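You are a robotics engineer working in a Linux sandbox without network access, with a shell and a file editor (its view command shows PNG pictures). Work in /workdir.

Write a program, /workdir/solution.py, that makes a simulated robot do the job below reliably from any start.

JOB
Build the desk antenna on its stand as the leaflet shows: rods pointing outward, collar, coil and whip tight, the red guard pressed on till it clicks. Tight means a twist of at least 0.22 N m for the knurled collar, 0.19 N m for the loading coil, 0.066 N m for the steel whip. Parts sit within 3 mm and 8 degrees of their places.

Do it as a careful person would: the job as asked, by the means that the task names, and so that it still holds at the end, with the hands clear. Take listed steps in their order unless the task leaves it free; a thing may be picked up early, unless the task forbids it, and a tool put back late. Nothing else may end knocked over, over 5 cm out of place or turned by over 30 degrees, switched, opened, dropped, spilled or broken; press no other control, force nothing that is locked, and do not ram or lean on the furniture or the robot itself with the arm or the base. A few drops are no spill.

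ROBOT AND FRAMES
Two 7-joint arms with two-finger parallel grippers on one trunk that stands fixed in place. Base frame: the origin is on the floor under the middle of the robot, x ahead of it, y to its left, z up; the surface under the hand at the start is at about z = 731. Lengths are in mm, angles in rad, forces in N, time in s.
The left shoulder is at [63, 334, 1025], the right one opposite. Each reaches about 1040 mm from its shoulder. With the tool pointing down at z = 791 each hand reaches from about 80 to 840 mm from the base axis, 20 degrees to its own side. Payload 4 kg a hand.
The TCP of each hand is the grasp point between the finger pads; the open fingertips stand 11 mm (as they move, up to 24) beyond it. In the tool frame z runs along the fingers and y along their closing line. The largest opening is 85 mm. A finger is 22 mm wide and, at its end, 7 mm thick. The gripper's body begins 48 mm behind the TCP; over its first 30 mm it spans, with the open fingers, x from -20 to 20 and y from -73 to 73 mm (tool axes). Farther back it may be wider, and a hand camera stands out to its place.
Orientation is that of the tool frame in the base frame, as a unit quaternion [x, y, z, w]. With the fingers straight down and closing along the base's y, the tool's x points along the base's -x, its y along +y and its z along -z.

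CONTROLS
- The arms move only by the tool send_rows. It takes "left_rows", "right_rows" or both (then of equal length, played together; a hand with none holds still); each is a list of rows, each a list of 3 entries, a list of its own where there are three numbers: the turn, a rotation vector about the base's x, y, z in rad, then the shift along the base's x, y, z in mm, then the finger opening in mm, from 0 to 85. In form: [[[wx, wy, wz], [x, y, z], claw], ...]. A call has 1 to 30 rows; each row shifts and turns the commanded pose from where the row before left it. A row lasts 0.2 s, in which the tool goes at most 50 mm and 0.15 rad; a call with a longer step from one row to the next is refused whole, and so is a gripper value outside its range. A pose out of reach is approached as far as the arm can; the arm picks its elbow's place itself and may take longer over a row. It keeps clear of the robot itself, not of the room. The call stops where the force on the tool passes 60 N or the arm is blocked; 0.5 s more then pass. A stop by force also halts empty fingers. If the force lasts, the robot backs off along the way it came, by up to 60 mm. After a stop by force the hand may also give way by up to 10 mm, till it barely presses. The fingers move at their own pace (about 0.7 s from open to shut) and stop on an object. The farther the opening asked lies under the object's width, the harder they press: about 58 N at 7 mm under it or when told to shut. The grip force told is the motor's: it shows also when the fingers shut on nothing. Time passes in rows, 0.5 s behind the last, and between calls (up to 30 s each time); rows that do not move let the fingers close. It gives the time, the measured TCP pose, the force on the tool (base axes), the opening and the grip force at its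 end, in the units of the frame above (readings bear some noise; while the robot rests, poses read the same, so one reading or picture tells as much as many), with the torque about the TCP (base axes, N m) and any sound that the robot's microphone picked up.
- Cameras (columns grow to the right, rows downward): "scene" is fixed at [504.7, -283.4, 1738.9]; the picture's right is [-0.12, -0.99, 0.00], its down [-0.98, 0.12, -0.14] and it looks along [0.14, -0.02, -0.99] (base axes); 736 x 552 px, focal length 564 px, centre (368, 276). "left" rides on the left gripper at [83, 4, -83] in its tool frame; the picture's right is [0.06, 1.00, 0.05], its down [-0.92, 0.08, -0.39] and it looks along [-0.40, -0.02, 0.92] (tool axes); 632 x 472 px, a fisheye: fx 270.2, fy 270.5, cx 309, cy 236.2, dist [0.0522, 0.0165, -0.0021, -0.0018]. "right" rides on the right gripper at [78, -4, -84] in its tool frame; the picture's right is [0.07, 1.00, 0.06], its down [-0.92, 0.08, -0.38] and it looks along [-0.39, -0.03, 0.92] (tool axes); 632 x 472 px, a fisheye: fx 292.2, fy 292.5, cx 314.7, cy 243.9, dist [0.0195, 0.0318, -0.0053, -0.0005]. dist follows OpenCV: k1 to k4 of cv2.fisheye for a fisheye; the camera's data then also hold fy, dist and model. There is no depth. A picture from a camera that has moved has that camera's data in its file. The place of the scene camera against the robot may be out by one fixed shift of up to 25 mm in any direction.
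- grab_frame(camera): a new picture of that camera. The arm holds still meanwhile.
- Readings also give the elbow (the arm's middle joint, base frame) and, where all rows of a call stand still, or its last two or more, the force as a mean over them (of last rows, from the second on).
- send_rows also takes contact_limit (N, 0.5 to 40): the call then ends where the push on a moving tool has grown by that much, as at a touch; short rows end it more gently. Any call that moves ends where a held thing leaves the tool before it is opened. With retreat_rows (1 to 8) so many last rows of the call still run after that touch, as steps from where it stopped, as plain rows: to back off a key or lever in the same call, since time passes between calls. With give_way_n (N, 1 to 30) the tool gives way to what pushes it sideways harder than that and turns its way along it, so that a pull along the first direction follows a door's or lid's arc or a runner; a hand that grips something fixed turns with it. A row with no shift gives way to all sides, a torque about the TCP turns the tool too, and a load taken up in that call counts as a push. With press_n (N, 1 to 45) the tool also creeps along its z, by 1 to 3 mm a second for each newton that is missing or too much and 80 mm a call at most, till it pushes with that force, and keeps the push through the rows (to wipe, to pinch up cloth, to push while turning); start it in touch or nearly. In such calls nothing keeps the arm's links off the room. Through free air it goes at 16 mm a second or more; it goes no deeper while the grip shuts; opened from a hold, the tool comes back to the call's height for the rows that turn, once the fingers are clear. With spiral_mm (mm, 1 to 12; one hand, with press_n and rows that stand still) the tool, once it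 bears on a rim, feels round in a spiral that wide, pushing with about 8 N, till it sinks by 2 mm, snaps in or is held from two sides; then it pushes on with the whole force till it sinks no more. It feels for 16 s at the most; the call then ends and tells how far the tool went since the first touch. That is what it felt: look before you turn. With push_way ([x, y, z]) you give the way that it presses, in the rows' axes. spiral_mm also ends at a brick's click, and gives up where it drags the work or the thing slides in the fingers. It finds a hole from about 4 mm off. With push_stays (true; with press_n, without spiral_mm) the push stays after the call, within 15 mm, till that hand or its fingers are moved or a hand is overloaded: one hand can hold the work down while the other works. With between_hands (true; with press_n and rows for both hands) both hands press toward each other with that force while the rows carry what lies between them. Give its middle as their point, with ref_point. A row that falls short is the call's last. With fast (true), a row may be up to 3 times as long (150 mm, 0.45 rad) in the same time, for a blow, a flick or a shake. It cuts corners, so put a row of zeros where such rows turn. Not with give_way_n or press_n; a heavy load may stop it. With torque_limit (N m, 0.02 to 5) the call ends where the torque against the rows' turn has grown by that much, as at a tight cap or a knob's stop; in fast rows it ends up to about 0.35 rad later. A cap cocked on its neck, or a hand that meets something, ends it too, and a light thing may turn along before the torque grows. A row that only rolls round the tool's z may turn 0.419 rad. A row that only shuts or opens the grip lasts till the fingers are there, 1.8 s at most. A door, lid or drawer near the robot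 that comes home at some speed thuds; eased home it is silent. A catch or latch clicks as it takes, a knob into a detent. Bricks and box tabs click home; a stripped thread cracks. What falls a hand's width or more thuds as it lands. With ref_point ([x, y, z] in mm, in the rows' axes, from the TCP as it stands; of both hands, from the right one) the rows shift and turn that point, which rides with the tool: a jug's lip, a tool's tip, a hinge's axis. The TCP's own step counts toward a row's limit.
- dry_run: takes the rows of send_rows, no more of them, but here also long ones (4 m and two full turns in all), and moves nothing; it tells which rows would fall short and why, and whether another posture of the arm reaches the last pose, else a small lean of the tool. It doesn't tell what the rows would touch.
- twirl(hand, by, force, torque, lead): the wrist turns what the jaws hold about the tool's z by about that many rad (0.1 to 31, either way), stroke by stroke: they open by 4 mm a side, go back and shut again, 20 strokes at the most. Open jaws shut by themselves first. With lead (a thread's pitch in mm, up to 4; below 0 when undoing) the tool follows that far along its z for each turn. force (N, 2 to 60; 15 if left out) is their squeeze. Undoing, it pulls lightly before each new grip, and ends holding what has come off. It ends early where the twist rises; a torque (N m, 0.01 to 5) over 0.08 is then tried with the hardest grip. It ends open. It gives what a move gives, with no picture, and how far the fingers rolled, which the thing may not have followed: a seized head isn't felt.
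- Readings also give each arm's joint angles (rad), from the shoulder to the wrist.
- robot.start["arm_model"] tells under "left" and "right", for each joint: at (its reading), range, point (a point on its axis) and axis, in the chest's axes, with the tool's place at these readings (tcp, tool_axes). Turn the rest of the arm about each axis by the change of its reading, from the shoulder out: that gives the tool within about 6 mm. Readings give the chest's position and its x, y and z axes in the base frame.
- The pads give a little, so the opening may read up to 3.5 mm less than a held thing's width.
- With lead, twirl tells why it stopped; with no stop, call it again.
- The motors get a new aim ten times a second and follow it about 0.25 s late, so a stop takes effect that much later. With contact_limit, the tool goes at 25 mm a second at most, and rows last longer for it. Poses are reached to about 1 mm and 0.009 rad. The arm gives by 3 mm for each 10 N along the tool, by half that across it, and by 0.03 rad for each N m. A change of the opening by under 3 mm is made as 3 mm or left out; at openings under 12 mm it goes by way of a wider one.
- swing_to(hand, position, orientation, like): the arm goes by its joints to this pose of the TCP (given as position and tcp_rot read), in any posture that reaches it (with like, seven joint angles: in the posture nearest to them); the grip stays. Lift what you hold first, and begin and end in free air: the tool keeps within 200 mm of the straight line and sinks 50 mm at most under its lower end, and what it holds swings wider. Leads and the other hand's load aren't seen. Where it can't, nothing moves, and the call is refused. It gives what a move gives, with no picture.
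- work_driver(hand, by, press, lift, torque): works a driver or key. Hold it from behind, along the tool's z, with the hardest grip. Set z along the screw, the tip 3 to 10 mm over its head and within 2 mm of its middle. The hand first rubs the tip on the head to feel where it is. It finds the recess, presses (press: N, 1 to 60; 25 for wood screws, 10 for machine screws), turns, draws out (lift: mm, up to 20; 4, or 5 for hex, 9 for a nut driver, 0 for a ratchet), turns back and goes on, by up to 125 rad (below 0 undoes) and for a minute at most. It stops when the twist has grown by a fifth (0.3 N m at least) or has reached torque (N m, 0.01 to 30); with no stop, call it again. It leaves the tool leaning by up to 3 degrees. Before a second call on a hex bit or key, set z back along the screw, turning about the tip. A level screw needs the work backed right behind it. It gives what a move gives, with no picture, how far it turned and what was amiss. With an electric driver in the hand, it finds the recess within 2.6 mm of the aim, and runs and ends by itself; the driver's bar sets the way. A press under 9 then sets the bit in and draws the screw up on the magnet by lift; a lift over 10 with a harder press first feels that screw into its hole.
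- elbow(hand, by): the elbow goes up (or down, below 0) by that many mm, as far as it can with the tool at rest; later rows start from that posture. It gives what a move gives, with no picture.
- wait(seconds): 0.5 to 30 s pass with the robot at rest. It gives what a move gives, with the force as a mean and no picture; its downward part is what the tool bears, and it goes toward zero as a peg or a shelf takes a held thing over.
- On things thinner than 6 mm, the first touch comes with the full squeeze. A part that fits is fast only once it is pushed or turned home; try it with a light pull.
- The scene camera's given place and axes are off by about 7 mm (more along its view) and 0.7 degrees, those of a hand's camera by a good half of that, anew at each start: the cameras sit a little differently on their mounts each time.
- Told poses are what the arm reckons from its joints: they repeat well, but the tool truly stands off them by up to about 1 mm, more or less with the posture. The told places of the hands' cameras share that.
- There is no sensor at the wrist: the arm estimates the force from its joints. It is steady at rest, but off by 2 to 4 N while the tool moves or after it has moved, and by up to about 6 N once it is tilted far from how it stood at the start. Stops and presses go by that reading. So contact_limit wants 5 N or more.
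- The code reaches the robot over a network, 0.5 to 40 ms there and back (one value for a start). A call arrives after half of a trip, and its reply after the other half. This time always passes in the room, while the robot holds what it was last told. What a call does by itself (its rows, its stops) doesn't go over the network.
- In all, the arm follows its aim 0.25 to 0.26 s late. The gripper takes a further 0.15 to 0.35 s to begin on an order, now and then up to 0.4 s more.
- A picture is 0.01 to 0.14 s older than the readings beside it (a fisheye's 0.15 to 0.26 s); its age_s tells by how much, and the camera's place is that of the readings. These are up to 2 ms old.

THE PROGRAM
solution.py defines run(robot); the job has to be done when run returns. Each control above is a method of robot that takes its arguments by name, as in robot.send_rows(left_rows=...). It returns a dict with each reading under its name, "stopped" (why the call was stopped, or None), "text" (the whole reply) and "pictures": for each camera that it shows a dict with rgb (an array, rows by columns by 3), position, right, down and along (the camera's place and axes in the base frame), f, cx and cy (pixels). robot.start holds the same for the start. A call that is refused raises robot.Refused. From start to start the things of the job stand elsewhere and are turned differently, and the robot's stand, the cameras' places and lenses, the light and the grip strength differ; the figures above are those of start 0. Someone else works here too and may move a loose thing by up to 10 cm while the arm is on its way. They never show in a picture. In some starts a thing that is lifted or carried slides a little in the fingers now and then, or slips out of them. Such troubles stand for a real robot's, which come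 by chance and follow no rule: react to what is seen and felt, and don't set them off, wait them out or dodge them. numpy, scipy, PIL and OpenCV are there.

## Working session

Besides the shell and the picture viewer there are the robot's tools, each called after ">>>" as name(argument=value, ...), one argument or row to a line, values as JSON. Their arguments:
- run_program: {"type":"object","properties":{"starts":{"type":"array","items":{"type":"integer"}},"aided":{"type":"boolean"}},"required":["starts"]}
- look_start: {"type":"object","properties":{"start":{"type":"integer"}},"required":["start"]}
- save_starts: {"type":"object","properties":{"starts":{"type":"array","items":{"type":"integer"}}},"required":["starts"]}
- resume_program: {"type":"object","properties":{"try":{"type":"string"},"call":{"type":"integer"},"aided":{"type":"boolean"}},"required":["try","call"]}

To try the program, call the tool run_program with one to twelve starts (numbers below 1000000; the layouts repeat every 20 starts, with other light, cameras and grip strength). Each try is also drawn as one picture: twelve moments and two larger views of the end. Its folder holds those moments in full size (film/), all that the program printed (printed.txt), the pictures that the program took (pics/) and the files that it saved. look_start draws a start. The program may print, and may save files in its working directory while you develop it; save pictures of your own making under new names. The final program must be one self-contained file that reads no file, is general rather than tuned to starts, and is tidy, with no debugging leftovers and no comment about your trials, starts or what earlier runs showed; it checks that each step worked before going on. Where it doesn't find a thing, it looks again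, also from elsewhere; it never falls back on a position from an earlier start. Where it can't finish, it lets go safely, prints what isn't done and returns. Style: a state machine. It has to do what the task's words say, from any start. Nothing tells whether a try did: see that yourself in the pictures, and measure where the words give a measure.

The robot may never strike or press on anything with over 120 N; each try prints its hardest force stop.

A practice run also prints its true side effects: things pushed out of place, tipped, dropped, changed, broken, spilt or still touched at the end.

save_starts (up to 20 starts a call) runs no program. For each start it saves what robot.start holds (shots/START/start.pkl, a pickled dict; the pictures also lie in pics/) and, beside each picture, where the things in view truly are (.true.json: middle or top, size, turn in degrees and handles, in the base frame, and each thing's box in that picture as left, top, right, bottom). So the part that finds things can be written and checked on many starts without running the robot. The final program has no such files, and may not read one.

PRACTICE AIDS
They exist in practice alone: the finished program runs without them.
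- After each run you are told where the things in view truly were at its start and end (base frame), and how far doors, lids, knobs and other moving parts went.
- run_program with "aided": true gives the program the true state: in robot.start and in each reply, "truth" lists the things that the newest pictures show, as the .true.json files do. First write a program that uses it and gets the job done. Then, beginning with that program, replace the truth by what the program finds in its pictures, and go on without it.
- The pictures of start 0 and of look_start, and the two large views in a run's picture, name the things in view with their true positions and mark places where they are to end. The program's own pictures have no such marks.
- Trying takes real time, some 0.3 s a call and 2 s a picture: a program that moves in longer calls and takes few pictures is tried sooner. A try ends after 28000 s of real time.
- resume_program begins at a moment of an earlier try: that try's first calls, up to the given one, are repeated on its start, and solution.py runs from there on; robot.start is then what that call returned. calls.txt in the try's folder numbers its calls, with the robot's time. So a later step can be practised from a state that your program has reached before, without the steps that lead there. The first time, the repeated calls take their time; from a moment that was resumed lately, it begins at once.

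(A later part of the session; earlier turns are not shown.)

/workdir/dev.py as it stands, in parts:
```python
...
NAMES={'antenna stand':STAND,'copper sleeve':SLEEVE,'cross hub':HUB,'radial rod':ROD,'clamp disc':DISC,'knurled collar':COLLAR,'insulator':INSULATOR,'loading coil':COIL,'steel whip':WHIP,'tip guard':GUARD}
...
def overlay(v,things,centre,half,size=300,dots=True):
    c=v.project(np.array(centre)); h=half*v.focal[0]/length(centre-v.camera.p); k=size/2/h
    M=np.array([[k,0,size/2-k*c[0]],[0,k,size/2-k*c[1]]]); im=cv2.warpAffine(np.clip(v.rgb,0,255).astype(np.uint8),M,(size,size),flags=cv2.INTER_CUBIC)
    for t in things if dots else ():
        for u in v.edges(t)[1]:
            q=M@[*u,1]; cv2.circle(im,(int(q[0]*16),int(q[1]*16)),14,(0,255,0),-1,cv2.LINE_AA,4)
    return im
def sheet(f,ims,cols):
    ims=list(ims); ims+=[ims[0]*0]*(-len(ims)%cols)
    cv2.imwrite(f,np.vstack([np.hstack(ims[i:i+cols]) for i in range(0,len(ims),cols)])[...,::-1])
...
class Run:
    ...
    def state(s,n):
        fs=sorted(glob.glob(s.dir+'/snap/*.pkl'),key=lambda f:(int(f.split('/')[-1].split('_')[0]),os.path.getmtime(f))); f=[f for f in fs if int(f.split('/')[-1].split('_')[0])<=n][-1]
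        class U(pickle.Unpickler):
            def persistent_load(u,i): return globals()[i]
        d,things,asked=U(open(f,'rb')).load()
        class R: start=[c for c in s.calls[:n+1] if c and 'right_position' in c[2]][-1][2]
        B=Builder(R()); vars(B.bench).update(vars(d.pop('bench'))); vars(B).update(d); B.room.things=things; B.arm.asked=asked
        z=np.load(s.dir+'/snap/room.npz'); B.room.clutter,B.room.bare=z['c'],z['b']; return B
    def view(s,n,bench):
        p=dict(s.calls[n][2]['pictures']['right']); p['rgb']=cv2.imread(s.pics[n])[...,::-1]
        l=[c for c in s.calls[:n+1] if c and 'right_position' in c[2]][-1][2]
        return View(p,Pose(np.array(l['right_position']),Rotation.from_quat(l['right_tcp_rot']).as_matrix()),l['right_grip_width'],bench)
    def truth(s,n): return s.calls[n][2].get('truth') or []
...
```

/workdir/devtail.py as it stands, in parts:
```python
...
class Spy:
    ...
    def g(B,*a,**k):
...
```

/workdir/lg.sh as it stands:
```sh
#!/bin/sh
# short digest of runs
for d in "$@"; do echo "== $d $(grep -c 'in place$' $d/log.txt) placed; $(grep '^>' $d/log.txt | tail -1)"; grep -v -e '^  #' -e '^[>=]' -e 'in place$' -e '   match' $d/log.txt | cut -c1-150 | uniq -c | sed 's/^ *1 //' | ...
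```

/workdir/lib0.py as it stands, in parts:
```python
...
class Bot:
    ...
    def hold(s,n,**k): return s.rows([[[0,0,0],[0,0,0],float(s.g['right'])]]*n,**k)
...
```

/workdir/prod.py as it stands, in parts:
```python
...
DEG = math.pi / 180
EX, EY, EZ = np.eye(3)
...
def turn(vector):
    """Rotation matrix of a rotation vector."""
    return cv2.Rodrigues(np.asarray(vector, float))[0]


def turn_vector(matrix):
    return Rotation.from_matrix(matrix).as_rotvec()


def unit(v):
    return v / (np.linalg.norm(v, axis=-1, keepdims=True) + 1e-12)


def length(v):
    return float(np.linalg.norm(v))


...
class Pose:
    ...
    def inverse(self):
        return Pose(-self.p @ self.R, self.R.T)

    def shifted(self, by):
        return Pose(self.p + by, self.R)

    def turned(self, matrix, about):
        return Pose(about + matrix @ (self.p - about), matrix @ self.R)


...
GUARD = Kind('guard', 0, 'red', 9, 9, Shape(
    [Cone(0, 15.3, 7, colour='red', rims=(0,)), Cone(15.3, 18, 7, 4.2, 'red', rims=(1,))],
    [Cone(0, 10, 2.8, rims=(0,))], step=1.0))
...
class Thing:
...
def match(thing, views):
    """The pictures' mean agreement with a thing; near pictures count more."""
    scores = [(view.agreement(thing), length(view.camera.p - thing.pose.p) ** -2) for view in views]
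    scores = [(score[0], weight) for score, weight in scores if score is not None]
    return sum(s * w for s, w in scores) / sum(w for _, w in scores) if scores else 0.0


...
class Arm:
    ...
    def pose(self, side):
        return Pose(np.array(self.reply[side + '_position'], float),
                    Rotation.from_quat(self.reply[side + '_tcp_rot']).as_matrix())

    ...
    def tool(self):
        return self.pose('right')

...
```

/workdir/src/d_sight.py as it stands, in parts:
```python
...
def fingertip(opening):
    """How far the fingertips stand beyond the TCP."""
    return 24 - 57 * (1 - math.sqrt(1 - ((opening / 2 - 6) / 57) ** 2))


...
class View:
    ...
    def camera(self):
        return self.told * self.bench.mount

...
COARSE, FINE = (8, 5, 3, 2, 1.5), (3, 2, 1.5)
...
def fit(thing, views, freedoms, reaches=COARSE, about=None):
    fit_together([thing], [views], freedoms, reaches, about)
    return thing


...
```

>>> run_program(
  starts=[1,2,3,4,5,7,9,10],
  aided=true,
)

```text
start 1: the program ran to its end; ended at 555 s after 318 calls; force stops 0; side effects: none; picture: runs/014_start1/film.png
truly, at the start (base frame, mm): antenna stand middle [686.0, -423.0, 828.0], turned 10.0 degrees; copper sleeve middle [545.0, -357.0, 769.0], turned -114.0 degrees; cross hub middle [454.0, -204.0, 751.0], turned 26.0 degrees; radial rod middle [577.0, -766.0, 755.0], turned -81.0 degrees; radial rod middle [411.0, -672.0, 755.0], turned 24.0 degrees; radial rod middle [474.0, -885.0, 755.0], turned -117.0 degrees; radial rod middle [597.0, -560.0, 755.0], turned 115.0 degrees; clamp disc middle [690.0, -851.0, 749.0], turned -104.0 degrees; insulator middle [808.0, -226.0, 751.0], turned -4.0 degrees; knurled collar middle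 [640.0, -236.0, 749.0], turned 142.0 degrees; loading coil middle [557.0, -189.0, 755.0], turned 160.0 degrees; steel whip middle [678.0, -731.0, 797.0], turned -169.0 degrees; tip guard middle [447.0, -395.0, 749.0], turned -149.0 degrees; training pack middle [590.0, -13.0, 781.0], turned -119.0 degrees; training pack middle [628.0, -34.0, 781.0], turned -119.0 degrees; training pack middle [665.0, -54.0, 781.0], turned -119.0 degrees
truly, at the end (base frame, mm): antenna stand middle [686.0, -422.0, 828.0], turned 5.0 degrees; copper sleeve middle [687.0, -422.0, 793.0], turned -125.0 degrees; cross hub middle [687.0, -421.0, 833.0], turned 7.0 degrees; radial rod middle [577.0, -766.0, 755.0], turned -81.0 degrees; radial rod middle [678.0, -350.0, 841.0], turned 97.0 degrees; radial rod middle [695.0, -493.0, 841.0], turned -84.0 degrees; radial rod middle [615.0, -429.0, 841.0], turned -174.0 degrees; clamp disc middle [690.0, -851.0, 749.0], turned -104.0 degrees; insulator middle [808.0, -226.0, 751.0], turned -4.0 degrees; knurled collar middle [640.0, -236.0, 749.0], turned 142.0 degrees; loading coil middle [557.0, -189.0, 755.0], turned 160.0 degrees; steel whip middle [678.0, -731.0, 797.0], turned -169.0 degrees; tip guard middle [447.0, -395.0, 749.0], turned -149.0 degrees; radial holder middle [490.0, -653.0, 751.0], turned -146.0 degrees; whip holder middle [678.0, -731.0, 751.0], turned -101.0 degrees
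Stopped: the rod was not found. Not done: rod, rod, disc, collar, insulator, coil, whip, guard

start 2: the program ran to its end; ended at 456 s after 292 calls; force stops 0; side effects: none; picture: runs/014_start2/film.png
truly, at the start (base frame, mm): antenna stand middle [497.0, -319.0, 806.0], turned 178.0 degrees; copper sleeve middle [466.0, -523.0, 755.0], turned 121.0 degrees; cross hub middle [782.0, -212.0, 739.0], turned -100.0 degrees; radial rod middle [603.0, -500.0, 742.0], turned -171.0 degrees; radial rod middle [743.0, -574.0, 742.0], turned -87.0 degrees; radial rod middle [650.0, -596.0, 742.0], turned 46.0 degrees; radial rod middle [744.0, -337.0, 742.0], turned -139.0 degrees; clamp disc middle [449.0, -93.0, 737.0], turned -161.0 degrees; insulator middle [777.0, -31.0, 739.0], turned -16.0 degrees; knurled collar middle [554.0, -122.0, 737.0], turned -38.0 degrees; loading coil middle [483.0, -189.0, 742.0], turned 50.0 degrees; steel whip middle [812.0, -543.0, 779.0], turned 62.0 degrees; tip guard middle [698.0, -533.0, 737.0], turned 86.0 degrees; radial holder middle [524.0, -556.0, 739.0], turned -93.0 degrees; training pack middle [597.0, 91.0, 773.0], turned -112.0 degrees; training pack middle [640.0, 74.0, 773.0], turned -112.0 degrees
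truly, at the end (base frame, mm): antenna stand middle [497.0, -319.0, 806.0], turned 178.0 degrees; copper sleeve middle [497.0, -318.0, 775.0], turned 118.0 degrees; cross hub middle [497.0, -319.0, 810.0], turned -2.0 degrees; radial rod middle [434.0, -317.0, 818.0], turned 178.0 degrees; radial rod middle [500.0, -256.0, 818.0], turned 88.0 degrees; radial rod middle [560.0, -321.0, 818.0], turned -2.0 degrees; radial rod middle [495.0, -382.0, 818.0], turned -92.0 degrees; clamp disc middle [449.0, -93.0, 737.0], turned -161.0 degrees; insulator middle [777.0, -31.0, 739.0], turned -16.0 degrees; knurled collar middle [554.0, -122.0, 737.0], turned -38.0 degrees; loading coil middle [344.0, -28.0, 754.0], turned -40.0 degrees; steel whip middle [812.0, -543.0, 779.0], turned 62.0 degrees; tip guard middle [698.0, -533.0, 737.0], turned 86.0 degrees; radial holder middle [524.0, -556.0, 739.0], turned -93.0 degrees; power supply middle [469.0, 228.0, 748.0], turned -85.0 degrees; cooling fan middle [602.0, 299.0, 750.0], turned -124.0 degrees
Stopped: the rod was not found. Not done: rod, disc, collar, insulator, coil, whip, guard

start 3: the program ran to its end; ended at 1699 s after 1496 calls; force stops 1, the hardest at 63 N; side effects: ant whip was turned back after it was tightened; picture: runs/014_start3/film.png
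truly, at the start (base frame, mm): antenna stand middle [658.0, -255.0, 820.0], turned -179.0 degrees; copper sleeve middle [690.0, -416.0, 768.0], turned -163.0 degrees; cross hub middle [446.0, -309.0, 752.0], turned 127.0 degrees; radial rod middle [510.0, -131.0, 756.0], turned -176.0 degrees; radial rod middle [747.0, -631.0, 756.0], turned 160.0 degrees; radial rod middle [591.0, -644.0, 756.0], turned -73.0 degrees; radial rod middle [799.0, -368.0, 756.0], turned 8.0 degrees; clamp disc middle [368.0, -67.0, 750.0], turned 147.0 degrees; insulator middle [737.0, 71.0, 752.0], turned 84.0 degrees; knurled collar middle [685.0, -2.0, 750.0], turned 169.0 degrees; loading coil middle [777.0, -152.0, 756.0], turned -171.0 degrees; steel whip middle [768.0, -568.0, 793.0], turned -152.0 degrees; tip guard middle [506.0, -244.0, 750.0], turned 168.0 degrees; radial holder middle [595.0, -478.0, 752.0], turned 85.0 degrees; training pack middle [556.0, 120.0, 786.0], turned -72.0 degrees; training pack middle [600.0, 134.0, 786.0], turned -72.0 degrees
truly, at the end (base frame, mm): antenna stand middle [652.0, -243.0, 820.0], turned -146.0 degrees; copper sleeve middle [653.0, -243.0, 789.0], turned -116.0 degrees; cross hub middle [652.0, -243.0, 824.0], turned -56.0 degrees; radial rod middle [688.0, -295.0, 832.0], turned -56.0 degrees; radial rod middle [599.0, -278.0, 832.0], turned -146.0 degrees; radial rod middle [617.0, -189.0, 832.0], turned 124.0 degrees; radial rod middle [706.0, -207.0, 832.0], turned 34.0 degrees; clamp disc middle [652.0, -242.0, 851.0], turned 135.0 degrees; insulator middle [652.0, -243.0, 880.0], turned 172.0 degrees; knurled collar middle [652.0, -243.0, 864.0], turned 38.0 degrees; loading coil middle [652.0, -243.0, 913.0],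 turned 67.0 degrees; steel whip middle [652.0, -243.0, 974.0], turned 175.0 degrees; tip guard middle [506.0, -244.0, 750.0], turned 168.0 degrees; radial holder middle [595.0, -478.0, 752.0], turned 85.0 degrees; power supply middle [461.0, 247.0, 760.0], turned -89.0 degrees; whip holder middle [768.0, -568.0, 752.0], turned -92.0 degrees
Stopped: no free place to look from. Not done: whip, guard

start 4: the program ran to its end; ended at 729 s after 436 calls; force stops 0; side effects: none; picture: runs/014_start4/film.png
truly, at the start (base frame, mm): antenna stand middle [740.0, -297.0, 811.0], turned 104.0 degrees; copper sleeve middle [641.0, -141.0, 756.0], turned 176.0 degrees; cross hub middle [485.0, -155.0, 738.0], turned -79.0 degrees; radial rod middle [589.0, -301.0, 742.0], turned 107.0 degrees; radial rod middle [702.0, -219.0, 742.0], turned -168.0 degrees; radial rod middle [399.0, -432.0, 742.0], turned -154.0 degrees; radial rod middle [467.0, -331.0, 742.0], turned 106.0 degrees; clamp disc middle [759.0, -83.0, 736.0], turned -117.0 degrees; insulator middle [852.0, -408.0, 738.0], turned -72.0 degrees; knurled collar middle [550.0, -182.0, 736.0], turned -36.0 degrees; loading coil middle [645.0, 36.0, 742.0], turned 161.0 degrees; steel whip middle [707.0, -605.0, 782.0], turned -87.0 degrees; tip guard middle [762.0, -443.0, 736.0], turned 123.0 degrees; training pack middle [560.0, 118.0, 774.0], turned -73.0 degrees; radial holder middle [659.0, -491.0, 739.0], turned -123.0 degrees; training pack middle [607.0, 131.0, 774.0], turned -73.0 degrees
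truly, at the end (base frame, mm): antenna stand middle [740.0, -297.0, 811.0], turned 104.0 degrees; copper sleeve middle [740.0, -297.0, 778.0], turned -117.0 degrees; cross hub middle [740.0, -297.0, 816.0], turned -76.0 degrees; radial rod middle [724.0, -231.0, 824.0], turned 104.0 degrees; radial rod middle [702.0, -219.0, 742.0], turned -168.0 degrees; radial rod middle [674.0, -314.0, 824.0], turned -166.0 degrees; radial rod middle [807.0, -281.0, 824.0], turned 13.0 degrees; clamp disc middle [577.0, -75.0, 736.0], turned -117.0 degrees; insulator middle [552.0, -455.0, 738.0], turned 8.0 degrees; knurled collar middle [525.0, -180.0, 736.0], turned -37.0 degrees; loading coil middle [479.0, 7.0, 742.0], turned 110.0 degrees; steel whip middle [525.0, -651.0, 776.0], turned -8.0 degrees; tip guard middle [502.0, -376.0, 736.0], turned -177.0 degrees; radial holder middle [659.0, -491.0, 739.0], turned -123.0 degrees; whip holder middle [707.0, -606.0, 738.0], turned -86.0 degrees; power supply middle [522.0, 263.0, 746.0], turned -58.0 degrees
Stopped: no way to take hold of the rod. Not done: rod, disc, collar, insulator, coil, whip, guard

start 5: the program ran to its end; ended at 425 s after 248 calls; force stops 0; side effects: none; picture: runs/014_start5/film.png
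truly, at the start (base frame, mm): antenna stand middle [674.0, -459.0, 816.0], turned -34.0 degrees; copper sleeve middle [537.0, -391.0, 765.0], turned -16.0 degrees; cross hub middle [674.0, -252.0, 749.0], turned 88.0 degrees; radial rod middle [549.0, -236.0, 752.0], turned 7.0 degrees; radial rod middle [459.0, -459.0, 752.0], turned -131.0 degrees; radial rod middle [673.0, -712.0, 752.0], turned 175.0 degrees; radial rod middle [335.0, -704.0, 752.0], turned -134.0 degrees; clamp disc middle [417.0, -140.0, 747.0], turned 98.0 degrees; insulator middle [743.0, -157.0, 749.0], turned 169.0 degrees; knurled collar middle [536.0, -162.0, 747.0], turned 165.0 degrees; loading coil middle [738.0, -336.0, 752.0], turned -85.0 degrees; steel whip middle [741.0, -593.0, 789.0], turned -31.0 degrees; tip guard middle [528.0, -324.0, 747.0], turned 82.0 degrees; training pack middle [594.0, -39.0, 784.0], turned -75.0 degrees; training pack middle [640.0, -27.0, 784.0], turned -75.0 degrees; training pack middle [686.0, -15.0, 784.0], turned -75.0 degrees
truly, at the end (base frame, mm): antenna stand middle [670.0, -457.0, 816.0], turned -34.0 degrees; copper sleeve middle [670.0, -457.0, 785.0], turned 162.0 degrees; cross hub middle [670.0, -457.0, 820.0], turned -33.0 degrees; radial rod middle [704.0, -405.0, 828.0], turned 57.0 degrees; radial rod middle [459.0, -459.0, 752.0], turned -131.0 degrees; radial rod middle [673.0, -712.0, 752.0], turned 175.0 degrees; radial rod middle [636.0, -510.0, 828.0], turned -123.0 degrees; clamp disc middle [417.0, -140.0, 747.0], turned 98.0 degrees; insulator middle [743.0, -157.0, 749.0], turned 169.0 degrees; knurled collar middle [536.0, -162.0, 747.0], turned 165.0 degrees; loading coil middle [738.0, -336.0, 752.0],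 turned -85.0 degrees; steel whip middle [741.0, -593.0, 789.0], turned -31.0 degrees; tip guard middle [528.0, -324.0, 747.0], turned 82.0 degrees; radial holder middle [506.0, -628.0, 749.0], turned -83.0 degrees; whip holder middle [741.0, -593.0, 749.0], turned -68.0 degrees; power supply middle [504.0, 129.0, 757.0], turned -50.0 degrees
Stopped: the rod was not found. Not done: rod, rod, rod, disc, collar, insulator, coil, whip, guard

start 7: the program ran to its end; ended at 680 s after 411 calls; force stops 0; side effects: none; picture: runs/014_start7/film.png
truly, at the start (base frame, mm): antenna stand middle [734.0, -236.0, 820.0], turned -104.0 degrees; copper sleeve middle [714.0, -86.0, 769.0], turned 165.0 degrees; cross hub middle [819.0, -83.0, 753.0], turned -13.0 degrees; radial rod middle [592.0, -143.0, 757.0], turned 6.0 degrees; radial rod middle [596.0, -232.0, 757.0], turned -147.0 degrees; radial rod middle [513.0, -545.0, 757.0], turned -176.0 degrees; radial rod middle [700.0, -512.0, 757.0], turned -70.0 degrees; clamp disc middle [566.0, -338.0, 751.0], turned 36.0 degrees; insulator middle [786.0, -340.0, 753.0], turned 133.0 degrees; knurled collar middle [555.0, -104.0, 751.0], turned -44.0 degrees; loading coil middle [490.0, -80.0, 757.0], turned -85.0 degrees; steel whip middle [790.0, -542.0, 794.0], turned 62.0 degrees; tip guard middle [388.0, -359.0, 751.0], turned 13.0 degrees; training pack middle [651.0, 56.0, 787.0], turned -42.0 degrees; training pack middle [681.0, 89.0, 787.0], turned -42.0 degrees; training pack middle [711.0, 123.0, 787.0], turned -42.0 degrees
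truly, at the end (base frame, mm): antenna stand middle [734.0, -237.0, 820.0], turned -143.0 degrees; copper sleeve middle [735.0, -237.0, 790.0], turned 37.0 degrees; cross hub middle [734.0, -237.0, 825.0], turned -53.0 degrees; radial rod middle [771.0, -287.0, 832.0], turned -53.0 degrees; radial rod middle [697.0, -186.0, 832.0], turned 126.0 degrees; radial rod middle [683.0, -274.0, 832.0], turned -144.0 degrees; radial rod middle [785.0, -200.0, 832.0], turned 35.0 degrees; clamp disc middle [734.0, -237.0, 851.0], turned -63.0 degrees; insulator middle [786.0, -340.0, 753.0], turned 133.0 degrees; knurled collar middle [734.0, -237.0, 864.0], turned 74.0 degrees; loading coil middle [490.0, -80.0, 757.0], turned -85.0 degrees; steel whip middle [790.0, -542.0, 794.0], turned 62.0 degrees; tip guard middle [388.0, -359.0, 751.0], turned 13.0 degrees; radial holder middle [635.0, -496.0, 754.0], turned -67.0 degrees; whip holder middle [790.0, -542.0, 753.0], turned -58.0 degrees; power supply middle [534.0, 299.0, 761.0], turned -51.0 degrees
Stopped: the collar was not found. Not done: collar, insulator, coil, whip, guard

start 9: the program ran to its end; ended at 469 s after 472 calls; force stops 0; side effects: none; picture: runs/014_start9/film.png
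truly, at the start (base frame, mm): antenna stand middle [463.0, -427.0, 814.0], turned -161.0 degrees; copper sleeve middle [629.0, -102.0, 762.0], turned -27.0 degrees; cross hub middle [479.0, -183.0, 746.0], turned 53.0 degrees; radial rod middle [335.0, -585.0, 749.0], turned -146.0 degrees; radial rod middle [673.0, -303.0, 749.0], turned 5.0 degrees; radial rod middle [696.0, -709.0, 749.0], turned -63.0 degrees; radial rod middle [452.0, -582.0, 749.0], turned -84.0 degrees; clamp disc middle [601.0, -544.0, 744.0], turned -56.0 degrees; insulator middle [631.0, -373.0, 746.0], turned 112.0 degrees; knurled collar middle [674.0, -172.0, 744.0], turned -179.0 degrees; loading coil middle [701.0, -522.0, 749.0], turned 93.0 degrees; steel whip middle [596.0, -677.0, 787.0], turned 74.0 degrees; tip guard middle [597.0, -243.0, 744.0], turned -90.0 degrees; power supply middle [596.0, 102.0, 753.0], turned -124.0 degrees; radial holder middle [524.0, -653.0, 746.0], turned -107.0 degrees; training pack middle [706.0, -39.0, 777.0], turned -92.0 degrees
truly, at the end (base frame, mm): antenna stand middle [463.0, -427.0, 814.0], turned -161.0 degrees; copper sleeve middle [463.0, -427.0, 783.0], turned 172.0 degrees; cross hub middle [463.0, -427.0, 818.0], turned 19.0 degrees; radial rod middle [402.0, -447.0, 826.0], turned -162.0 degrees; radial rod middle [524.0, -407.0, 826.0], turned 18.0 degrees; radial rod middle [483.0, -488.0, 826.0], turned -71.0 degrees; radial rod middle [442.0, -366.0, 826.0], turned 109.0 degrees; clamp disc middle [601.0, -544.0, 744.0], turned -56.0 degrees; insulator middle [631.0, -373.0, 746.0], turned 112.0 degrees; knurled collar middle [674.0, -172.0, 744.0], turned -179.0 degrees; loading coil middle [701.0, -522.0, 749.0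], turned 93.0 degrees; steel whip middle [596.0, -677.0, 787.0], turned 74.0 degrees; tip guard middle [597.0, -243.0, 744.0], turned -90.0 degrees; radial holder middle [524.0, -653.0, 746.0], turned -107.0 degrees; whip holder middle [596.0, -677.0, 746.0], turned -92.0 degrees
Stopped: the rod was not found. Not done: rod, disc, collar, insulator, coil, whip, guard

start 10: the program ran to its end; ended at 1705 s after 1228 calls; force stops 0; side effects: none; picture: runs/014_start10/film.png
truly, at the start (base frame, mm): antenna stand middle [464.0, -380.0, 817.0], turned 147.0 degrees; copper sleeve middle [428.0, -472.0, 763.0], turned -37.0 degrees; cross hub middle [581.0, -433.0, 746.0], turned -23.0 degrees; radial rod middle [683.0, -310.0, 750.0], turned -109.0 degrees; radial rod middle [628.0, -548.0, 750.0], turned -20.0 degrees; radial rod middle [711.0, -425.0, 750.0], turned 136.0 degrees; radial rod middle [515.0, -725.0, 750.0], turned -167.0 degrees; clamp disc middle [440.0, -37.0, 744.0], turned 148.0 degrees; insulator middle [501.0, -211.0, 746.0], turned -37.0 degrees; knurled collar middle [543.0, -195.0, 744.0], turned 121.0 degrees; loading coil middle [687.0, -196.0, 750.0], turned -54.0 degrees; steel whip middle [601.0, -654.0, 789.0], turned -133.0 degrees; tip guard middle [586.0, -360.0, 744.0], turned 124.0 degrees; training pack middle [624.0, 5.0, 783.0], turned -54.0 degrees; radial holder middle [483.0, -607.0, 746.0], turned -91.0 degrees; power supply middle [482.0, 181.0, 754.0], turned -148.0 degrees
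truly, at the end (base frame, mm): antenna stand middle [465.0, -379.0, 817.0], turned 147.0 degrees; copper sleeve middle [465.0, -379.0, 785.0], turned 35.0 degrees; cross hub middle [465.0, -379.0, 821.0], turned -34.0 degrees; radial rod middle [428.0, -434.0, 829.0], turned -124.0 degrees; radial rod middle [503.0, -324.0, 829.0], turned 56.0 degrees; radial rod middle [520.0, -416.0, 829.0], turned -34.0 degrees; radial rod middle [410.0, -341.0, 829.0], turned 146.0 degrees; clamp disc middle [465.0, -379.0, 849.0], turned 68.0 degrees; insulator middle [465.0, -378.0, 879.0], turned -105.0 degrees; knurled collar middle [465.0, -379.0, 863.0], turned 81.0 degrees; loading coil middle [465.0, -379.0, 913.0], turned 29.0 degrees; steel whip middle [465.0, -379.0, 976.0], turned -20.0 degrees; tip guard middle [465.0, -379.0, 1021.0], turned 158.0 degrees; radial holder middle [483.0, -607.0, 746.0], turned -91.0 degrees; whip holder middle [601.0, -654.0, 746.0], turned -103.0 degrees; power supply middle [482.0, 181.0, 754.0], turned -148.0 degrees
Stopped: the guard was not found. Not done: guard
```

```bash
cd /workdir && N=9 ./lg.sh runs/014*; for s in 1 2 3 4 5 7 9 10; do echo -n "$s: "; grep 'match release' runs/014_start$s/log.txt | awk '{printf "%s %s, ", substr($3,1,3), $4}'; echo; done
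```

```text
== runs/014_start1 4 placed; > withdraw rod call 316 cpu 76 wall 721
! SLID hub call 83 [ 0.9 -0.6 -5. ] t9
hub, insert: the part does not go down into its place
! SLID rod call 173 [ 0.7 -0.2 -5.7] t3
rod, insert: the part does not go down into its place
! SLID rod call 192 [-0.5 -0.8 -3. ] t5
! SLID rod call 194 [1.  1.  4.2] t1
rod, release: the stand is no longer where it was
Stopped: the rod was not found. Not done: rod, rod, disc, collar, insulator, coil, whip, guard
== runs/014_start10 11 placed; > withdraw guard call 1226 cpu 109 wall 1980
! SLID rod call 181 [ 1.4  1.8 -0.5] t0
! SLID collar call 232 [ 2.1  0.1 -0.6] t0
! SLID collar call 235 [ 2.4 -1.   0.6] t0
! SLID coil call 511 [2.  0.3 0.2] t0
! SLID guard call 1096 [ 2.1  0.9 46. ] t11
guard, pick: the guard is no longer where it was
! SLID guard call 1144 [-1.  -0.9 -1.5] t0
guard, press: the guard does not click
Stopped: the guard was not found. Not done: guard
== runs/014_start2 5 placed; > withdraw rod call 290 cpu 100 wall 588
rod, release: the part does not show in its place
Stopped: the rod was not found. Not done: rod, disc, collar, insulator, coil, whip, guard
== runs/014_start3 10 placed; > withdraw whip call 1494 cpu 118 wall 2123
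! SLID whip call 867 [-1.6 -2.1  0.2] t0
whip, screw: the arm was stopped: stopped in row 1 (right hand): the force on the tool passed its limit at 63 N (the readings are from after the stop)
whip, pick: the hand met something on its way down
whip, pick: the whip is no longer where it was
      5 whip, pick: the hand met something on its way down
whip, search: no free place to look from
whip, pick: the hand met something on its way down
whip, search: no free place to look from
Stopped: no free place to look from. Not done: whip, guard
== runs/014_start4 5 placed; > withdraw rod call 434 cpu 209 wall 907
sleeve, pick: the fingers shut to 0 mm instead of 31
! SLID rod call 133 [-0.2  0.2 -3. ] t2
     11 rod, choose: no way to take hold of the rod
Stopped: no way to take hold of the rod. Not done: rod, disc, collar, insulator, coil, whip, guard
== runs/014_start5 3 placed; > withdraw rod call 246 cpu 77 wall 566
! SLID sleeve call 65 [-0.6  0.1 -2.6] t2
sleeve, insert: the part does not go down into its place
rod, release: the part does not show in its place
Stopped: the rod was not found. Not done: rod, rod, rod, disc, collar, insulator, coil, whip, guard
== runs/014_start7 7 placed; > withdraw collar call 409 cpu 74 wall 872
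collar, tighten: the part does not get tight
Stopped: the collar was not found. Not done: collar, insulator, coil, whip, guard
== runs/014_start9 5 placed; > withdraw rod call 470 cpu 95 wall 683
rod, carry: the stand was not where it had been
! SLID rod call 147 [-0.2  0.6 -3.2] t31
rod, carry: the stand was not where it had been
! SLID rod call 150 [ 0.1  0.1 -3.7] t6
! SLID rod call 201 [ 0.9 -0.8 -4.7] t12
rod, carry: the stand was not where it had been
rod, release: the part does not show in its place
Stopped: the rod was not found. Not done: rod, disc, collar, insulator, coil, whip, guard
1: sle 0.51, hub 0.46, rod 0.28, rod 0.14, 
2: sle 0.36, hub 0.39, rod 0.35, rod 0.47, rod 0.28, rod 0.0, 
3: sle 0.54, hub 0.38, rod 0.31, rod 0.43, rod 0.48, rod 0.2, dis 0.42, col 0.45, ins 0.64, coi 0.5, 
4: sle 0.58, hub 0.43, rod 0.32, rod 0.21, rod 0.5, 
5: sle 0.22, hub 0.4, rod 0.23, rod 0.01, 
7: sle 0.57, hub 0.44, rod 0.27, rod 0.21, rod 0.54, rod 0.35, dis 0.47, 
9: sle 0.55, hub 0.48, rod 0.46, rod 0.17, rod 0.45, rod 0.0, 
10: sle 0.48, hub 0.45, rod 0.46, rod 0.26, rod 0.33, rod 0.41, dis 0.39, col 0.51, ins 0.46, coi 0.54, whi 0.61, 
```

```bash
cd /workdir && cat > tw.py <<'EOF'
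import sys,re
# compact list of twists: S=long stroke T=short stroke
for d in sys.argv[1:]:
    cur=None; out=''
    for l in open(d+'/log.txt'):
        m=re.match(r'> (screw|tighten) (\w+) call (\d+)',l)
        if m:
            if m[2]!=cur: cur=m[2]; out+=f'\n{d[5:]} {cur} @{m[3]} {arc}: '
            mode=m[1][0].upper()
        if l.startswith('= stroke'): arc=l[9:].strip()
        m=re.match(r'= twist_on_opening (\S+) spin (\S+) above (\S+)(?: .*?\] y(\S+) t\d+ .*?\] y(\S+))?',l)
        if m: out+=f'{mode}{float(m[1]):.2f}'.replace('0.','.')+f'/{m[3]}'+(f'/{m[4]}/{m[5]} ' if m[4] else ' ')
    print(out[1:])
EOF
python3 tw.py runs/014_start{7,10,3} | cut -c1-1500
```

```text
014_start7 collar @205 [  40. -180.]: S.19/9.2/150/-104 S-.02/9.1/110/-104 S.12/8.2/-110/-104 S-.01/7.2/29/-104 S.10/6.3/170/-104 S.15/5.4/-50/-104 S-.12/4.5/90/-104 S-.06/3.6/-130/-104 S-.02/2.7/9/-104 S-.01/1.7/149/-104 S-.00/0.8/-70/-104 S.14/-0.1/121/-105 T.22/-0.1/118/-107 T.21/-0.1/112/-111 T.23/-0.1/106/-115 T.21/-0.1/100/-120 T.19/-0.1/93/-126 T.26/-0.1/87/-131 T.20/-0.1/81/-137 T.26/-0.1/74/-143 
014_start10 collar @234 [180. -50.]: S.07/9.5/37/147 S.07/8.6/166/147 S.08/7.6/-64/147 S-.03/6.7/65/147 S-.10/5.7/-165/147 S.03/4.7/-34/147 S.02/3.8/95/147 S.01/2.8/-135/147 S-.01/1.9/-5/147 S.07/0.9/125/147 S.03/0.8/100/147 S-.16/0.7/91/147 S-.24/0.7/83/147 S.08/0.6/82/147 S-.13/0.5/81/147 S-.13/0.4/81/147 S-.14/0.4/79/147 S.03/0.3/79/147 S-.11/0.2/78/147 S.05/0.2/78/147 S-.13/0.1/77/147 S-.18/0.0/77/147 S-.16/-0.1/76/147 S.06/-0.1/76/147 S.07/-0.2/75/147 S.03/-0.3/75/147 S.01/-0.3/74/147 S-.32/-0.4/75/147 S-.33/-0.5/80/147 S.00/-0.6/80/147 S-.12/-0.6/78/147 S-.00/-0.7/77/147 S-.06/-0.8/77/147 S.01/-0.8/77/147 S.01/-0.9/76/147 S-.16/-1.0/76/147 S.05/-1.1/76/147 S.01/-1.1/75/147 S-.07/-1.2/75/147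 S.13/-1.3/74/147 T.83/-1.3/68/147 
014_start10 coil @517 [180. -50.]: S-.00/7.3/-175/147 S.09/6.7/-45/147 S-.00/6.0/85/147 S.01/5.4/-146/147 S-.02/4.7/-16/147 S.04/4.1/114/147 S.07/3.5/-117/147 S-.20/2.9/35/147 S-.02/2.8/34/147 S-.08/2.8/35/147 S.08/2.7/35/147 S-.11/2.7/35/147 S-.08/2.6/32/147 S-.07/2.6/33/147 S-.12/2.5/34/147 S-.18/2.5/36/147 S-.06/2.4/34/147 S-.04/2.4/35/147 S-.08/2.4/37/147 S-.10/2.3/35/147 S-.03/2.3/34/147 S-.11/2.2/35/147 S-.16/2.2/35/147 S-.08/2.1/35/147 S-.07/2.1/34/147 S-.14/2.0/33/147 S-.04/2.0/36/147 S-.01/1.9/38/147 S-.07/1.9/39/147 S-.09/1.8/38/147 S-.07/1.8/39/147 S-.11/1.7/39/147 S-.08/1.7/40/147 S-.00/1.6/36/147 S-.11/1.6/36/147 S-.13/1.5/38/147 S-.09/1.5/41/147 S-.06/1.4/39/147 S.02/1.4/36/147 S.01/1.3/39/147 S-.06/1.3/40/147 S-.09/1.3/40/147 S-.11/1.2/32/147 S-.10/1.2/34/147 S-.08/1.1/38/147 S-.10/1.1/40/147 S-.16/1.0/38/147 S-.11/1.0/40/147 S-.12/0.9/40/147 S-.09/0.9/41/147 S-.15/0.8/40/147 S-.03/0.8/38/147 S-.12/0.7/41/147 S-.06/0.7/41/147 S-.11/0.6/37/147 S-.10/0.6/39/147 S-.05/0.5/40/147 S-.12/0.5/40/147 S-.13/0.4/41/147 S-.03/0.4/43/147 S-.05/0.3/42/147 S-.07/0.3/43/147 S-.12/0.2/42/147 S-.07/0.2/42/147 S.03/0.2/42/147 S-.08/0.1/43/147 S-.09/0.1/42/147 S-.05/0.0/42/147 S-.07/-0.0/42/147 S-.12/-0.1/42/147 S-.05/-0.1/39/147 S.08/-0.2/41/147 S-.04/-0.2/43/147 S-.01/-0.3/37/147 S-.01/-0.3/42/147 S-.04/-0.4/35/147 S-.13/-0.4/39/147 S-.09/-0.5/42/147 S-.05/-0.5/41/147 S-.06/-0.6/41/147 S.00/-0.6/42/147 S-.07/-0.7/40/147 S.13/-0.7/41/147 T.43/-0.7/35/147 
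014_start10 whip @1043 [ 120. -110.]: S.00/3.1/173/147 S-.07/2.6/-58/147 S.10/2.1/72/147 S-.05/1.6/-158/147 S.11/1.1/-14/147 T.54/1.1/-20/146 
014_start3 collar @240 [  50. -180.]: S.03/9.4/141/-179 S.02/8.4/-86/-179 S-.04/7.5/44/-179 S-.03/6.5/174/-179 S-.04/5.5/-56/-179 S.07/4.6/74/-179 S.18/3.6/-156/-179 S-.07/2.7/-27/-179 S.05/1.7/102/-179 S.01/0.7/-128/-179 S.00/-0.2/4/173 S-.13/-0.3/7/173 S-.25/-0.4/12/173 S-.17/-0.7/-6/170 S-.23/-0.7/-19/158 S-.39/-0.8/-15/159 S-.08/-0.9/-19/156 S-.28/-1.0/-18/153 S-.18/-1.1/-22/150 S-.19/-1.2/-18/150 S-.17/-1.3/-12/150 S-.30/-1.3/-14/150 S-.23/-1.4/-17/150 S-.09/-1.5/-19/150 S-.19/-2.1/-29/147 T.50/-2.1/-35/143 
014_start3 coil @477 [  50. -180.]: S-.02/4.1/-105/143 S.06/3.7/104/143 S.01/3.2/-61/143 S.02/2.8/135/143 S.04/2.3/-30/143 S-.01/1.8/166/143 S-.05/1.4/1/143 S.01/0.9/-164/143 S-.05/0.5/31/143 S-.30/0.4/5/143 S-.21/0.3/5/140 S-.27/0.3/2/138 S-.29/0.2/0/138 S-.28/0.2/-1/136 S-.27/0.1/-2/133 S-.32/0.1/-4/131 S-.29/0.0/-8/125 S-.29/0.0/-14/118 S-.27/-0.0/-17/116 S-.31/-0.1/-19/114 S-.25/-0.1/-21/112 S-.31/-0.2/-22/107 S-.20/-0.2/-29/100 S-.26/-0.3/-32/97 S-.15/-0.3/-39/92 S-.23/-0.4/-40/89 S-.30/-0.4/-42/87 S-.27/-0.5/-44/87 S-.29/-0.5/-48/82 S-.18/-0.6/-52/79 S-.21/-0.6/-59/73 S-.24/-0.7/-59/73 S-.21/-0.7/-81/55 S-.18/-0.8/-96/39 S-.16/-0.8/-113/23 S-.19/-0.9/-150/-12 S-.19/-1.0/-151/-17 S-.34/-1.0/-153/-23 T.23/-1.0/-159/-27 T.13/-1.0/-166/-30 T.26/-1.0/-173/-35 T.18/-1.0/-180/-40 T.40/-1.0/174/-45 
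014_start3 whip @760 [160. -70.]: S-.03/2.6/179/-45 S-.09/2.2/18/-45 S-.02/1.9/-142/-45 S-.01/1.5/57/-45 S.01/1.2/-104/-45 S-.03/0.8/96/-45 S.31/0.5/85/-48 T-.00/0.5/85/-48 T-.15/0.5/85/-48 S-.08/0.2/62/-76 S.13/-0.2/-14/-145 T.07/-0.2/-14/-145 T-.11/-0.2/-14/-146 T.00/-0.2/-15/-146 S.07/-0.5/61/-146 T.06/-0.5/39/-146 T-.20/-0.5/39/-145 T.04/-0.5/39/-145 
```

```bash
cd /workdir
sed -n '/> insert guard/,/> search guard/p' runs/014_start10/log.txt | cut -c1-260 | sed 's/q \[[^]]*\]//' | head -14; grep -h '= choose guard' runs/014_start10/log.txt; grep -B3 'SLID guard call 1096' runs/014_start10/log.txt | cut -c1-200| sed 's/q \[[^]]*\]//'; grep -h heard runs/014*/log.txt | sed 's/.*{//' | cut -c1-80
```

```text
> insert guard call 1144 cpu 85 wall 1870
  # 1145 1590.2 17 contact=7 [ 452.7 -397.1 1025.7] F [ 3.8  0.  -1.5] T 0.54 w 13.7 80  stopped in row 16 : the force on the tool changed by as much as was asked  | z1013 y158 t0
= lower above 3.8 [ 464.7 -379.5 1014.7]
> press guard call 1145 cpu 85 wall 1876
  # 1146 1591.9 6 press_n=12 [ 452.8 -397.  1025.4] F [ 2.7 -0.8 11.3] T 0.51 w 13.7 80    | z1013 y158 t1
  # 1147 1593.7 6 press_n=22 [ 452.5 -397.  1024.9] F [ 2.  -1.7 24.1] T 0.52 w 13.7 80    | z1013 y158 t1
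  # 1148 1595.4 6 press_n=33 [ 452.4 -397.  1024.6] F [ 1.2 -2.2 31.7] T 0.5 w 13.7 81    | z1013 y158 t2
  # 1149 1597.2 6 press_n=45 [ 452.1 -397.  1023.4] F [ 0.4 -4.2 44.4] T 0.57 w 13.7 81   {'heard': 'snap'} | z1012 y158 t2
guard, press: the guard does not click
> recover guard call 1149 cpu 85 wall 1892
  # 1150 1598.1 30 contact=7 [ 452.1 -397.4 1023.3] F [ 1.4 -0.3  2.4] T 0.47 w 13.7 80  stopped in row 2 : the force on the tool changed by as much as was asked  | z1012 y158 t2
= lower above 268.0 [ 464.4 -379.5 1013.1]
  # 1151 1599.7 1 [ 452.  -397.4 1023.3] F [ 3.5 -0.3 -1.4] T 0.46 w 29.2 0    
  # 1152 1600.8 3 [ 452.7 -397.8 1067.6] F [ 2.1  0.2 -1.2] T 0.31 w 29.2 0    
= choose guard [ 580.  -352.5  745.5] mount=False cost 0.7 lean 5>5 open+16
= choose guard [ 608.8 -187.5  745.1] mount=True cost 4.6 lean 45>45 open+16
= choose guard [ 583.9 -178.2  745.1] mount=True cost 6.4 lean 25>65 open+16
  # 1094 1521.1 4 [ 583.8 -359.3  810.5] F [-0.3  1.  -0.6] T 0.09 w 14.1 0    | z782 y103 t89
> set_down guard call 1094 cpu 81 wall 1819
  # 1096 1527.9 30 [ 606.1 -182.6  794.5] F [ 0.2  1.  -0.4] T 0.08 w 11.5 76    | z808 y-83 t11
! SLID guard call 1096 [ 2.1  0.9 46. ] t11
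'heard': 'snap'} | z1012 y158 t2
```

```bash
cd /workdir
cat > hd.py <<'EOF'
from dev import *
def cases(pats):
    for d in sorted(sum((glob.glob('runs/'+p) for p in pats),[])):
        r=Run(d[5:]); seen=set()
        for f in sorted(glob.glob(d+'/snap/*_carry.pkl'),key=lambda f:int(f.split('/')[-1].split('_')[0])):
            n=int(f.split('/')[-1].split('_')[0]); B=r.state(n)
            picks=[int(g.split('/')[-1].split('_')[0]) for g in glob.glob(d+'/snap/*_pick.pkl')]; p=max(x for x in picks if x<n)
            if p in seen or not B.hold: continue
            seen.add(p); a=[k for k in r.pics if k>p][1]; b=[k for k in r.pics if k>n][:1]
            if not b or b[0]>n+6: continue
            va,vb=r.view(a,B.bench),r.view(b[0],B.bench)
            if vb.opening<2 or vb.opening>va.opening+5: continue
            name=[k for k,v in NAMES.items() if v is B.part.kind][0]
            def tr(k,v):
                c=(v.tool*B.hold.inverse())(B.part.kind.shape.middle*B.scale); T=[t for t in r.truth(k) if t['name']==name]
                return min(T,key=lambda t:length(t['centre']-c)) if T else None
            ta,tb=tr(a,va),tr(b[0],vb)
            if ta and tb: yield d[5:]+f':{b[0]}',B,va,vb,ta,tb
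EOF
cat > t12.py <<'EOF'
from hd import *
def in_hand(B,va,vb):
    kind=B.part.kind
    def plane(v):
        x,y,z=v.tool.R.T; c=v.tool(fingertip(v.opening)*EZ-8*EZ); return x,y,z,c
    x,y,z,c=plane(va); across=unit(np.cross(y,c-va.camera.p))
    a=fit(Thing(kind,va.tool*B.hold.inverse()),[va],np.array([[*across,0,0,0]]),FINE); rel=va.tool.inverse()*a.pose
    x,y,z,c=plane(vb); same=Thing(kind,vb.tool*rel); m0=match(same,[vb])
    down=unit(vb.tool.R@(-va.tool.R[2]-vb.tool.R[2])); down=unit(down-y*(down@y))
    fr=np.array([[*down,0,0,0],[0,0,0,*y]])
    opts=[Thing(kind,same.pose.shifted(s*down).turned(turn(t*DEG*y),c)) for s in (0,2,4,6,8) for t in range(-36,37,4)]
    opts=sorted(opts,key=lambda o:-match(o,[vb]))[:6]
    best=max((fit(o,[vb],fr,(5,3,2,1.5),c) for o in opts),key=lambda o:match(o,[vb]))
    return a,same,best,match(a,[va]),m0,match(best,[vb]),y,c
ims=[]; calm={}
for name,B,va,vb,ta,tb in cases(['013*','014*']):
    a,same,best,ma,m0,m1,y,c=in_hand(B,va,vb); mid=B.part.kind.shape.middle*B.scale
    true=np.array(tb['centre'])-vb.tool(va.tool.inverse()(ta['centre'])); est=best.pose(mid)-same.pose(mid); rot=turn_vector(best.pose.R@same.pose.R.T)@y/DEG
    if length(true)>2.1 or tb['tilt']>2 or m1>1.2*m0:
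        print(name,B.part.kind.name,f'm {ma:.2f} {m0:.2f} {m1:.2f} true',true.round(1),tb['tilt'],'est',est.round(1),f'{rot:.0f}'); ims+=[overlay(vb,[best],c,45,240)]
    else: calm.setdefault(B.part.kind.name,[]).append([m0,m1/m0,length(est),abs(rot)])
for k,v in calm.items(): print(k,len(v),np.min(v,0)[0].round(2),np.max(v,0)[1:])
sheet('v/a.png',ims,6)
EOF
python3 t12.py
```

```text
013_start2:56 sleeve m 0.73 0.61 0.75 true [ 0.5 -0.3 -0.5] 0 est [ 0.  -0.1  0.5] 0
013_start2:80 hub m 0.49 0.36 0.44 true [ 0.8 -0.5 -0.4] 0 est [-0.  -0.2 -1.8] -1
013_start2:126 rod m 0.29 0.27 0.33 true [ 0.6 -0.1 -0.3] 0 est [  6.4  -0.3 -12.8] 20
013_start2:212 disc m 0.27 0.37 0.50 true [-0.5  0.3  0.1] 0 est [ 0.  -0.   0.9] 0
013_start2:430 coil m 0.28 0.26 0.33 true [ 1.1 -0.7 -0.3] 0 est [-0.2  0.2 -0.8] -3Traceback (most recent call last):
  File "/workdir/t12.py", line 21, in <module>
    else: calm.setdefault(B.part.kind.name,[]).append([m0,m1/m0,length(est),abs(rot)])
                                                          ~~^~~
ZeroDivisionError: float division by zero
```

View /workdir/v/a.png

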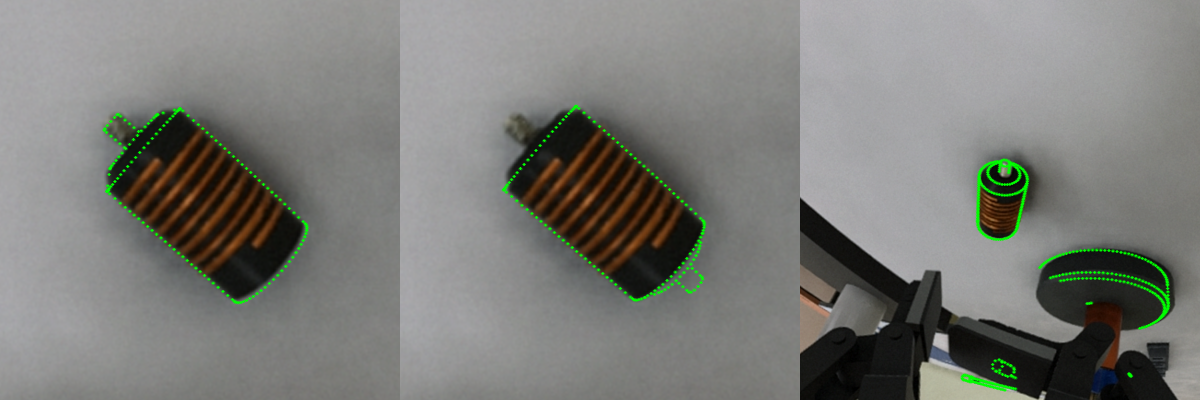

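```bash
cd /workdir && cat > t13.py <<'EOF'
from hd import *
ims=[]; n=0
for name,B,va,vb,ta,tb in cases(['013*','014*']):
    true=np.array(tb['centre'])-vb.tool(va.tool.inverse()(ta['centre']))
    if length(true)>2.5 or tb['tilt']>2 or name in('013_start2:126',) or B.part.kind in (GUARD,):
        print(name,B.part.kind.name,true.round(1),tb['tilt'])
        for v in (va,vb): ims+=[overlay(v,[Thing(B.part.kind,v.tool*B.hold.inverse())],v.tool(20*EZ),36,190,v is va)]
sheet('v/a.png',ims,8)
EOF
python3 t13.py
```

```text
013_start2:126 rod [ 0.6 -0.1 -0.3] 0
013_start9:164 rod [ 1.6  0.4 -5.1] 2
014_start1:85 hub [ 0.3 -1.  -5. ] 4
014_start1:174 rod [ 0.5 -0.2 -5.6] 3
014_start10:1137 guard [-0.9 -0.5 -1.3] 0
```

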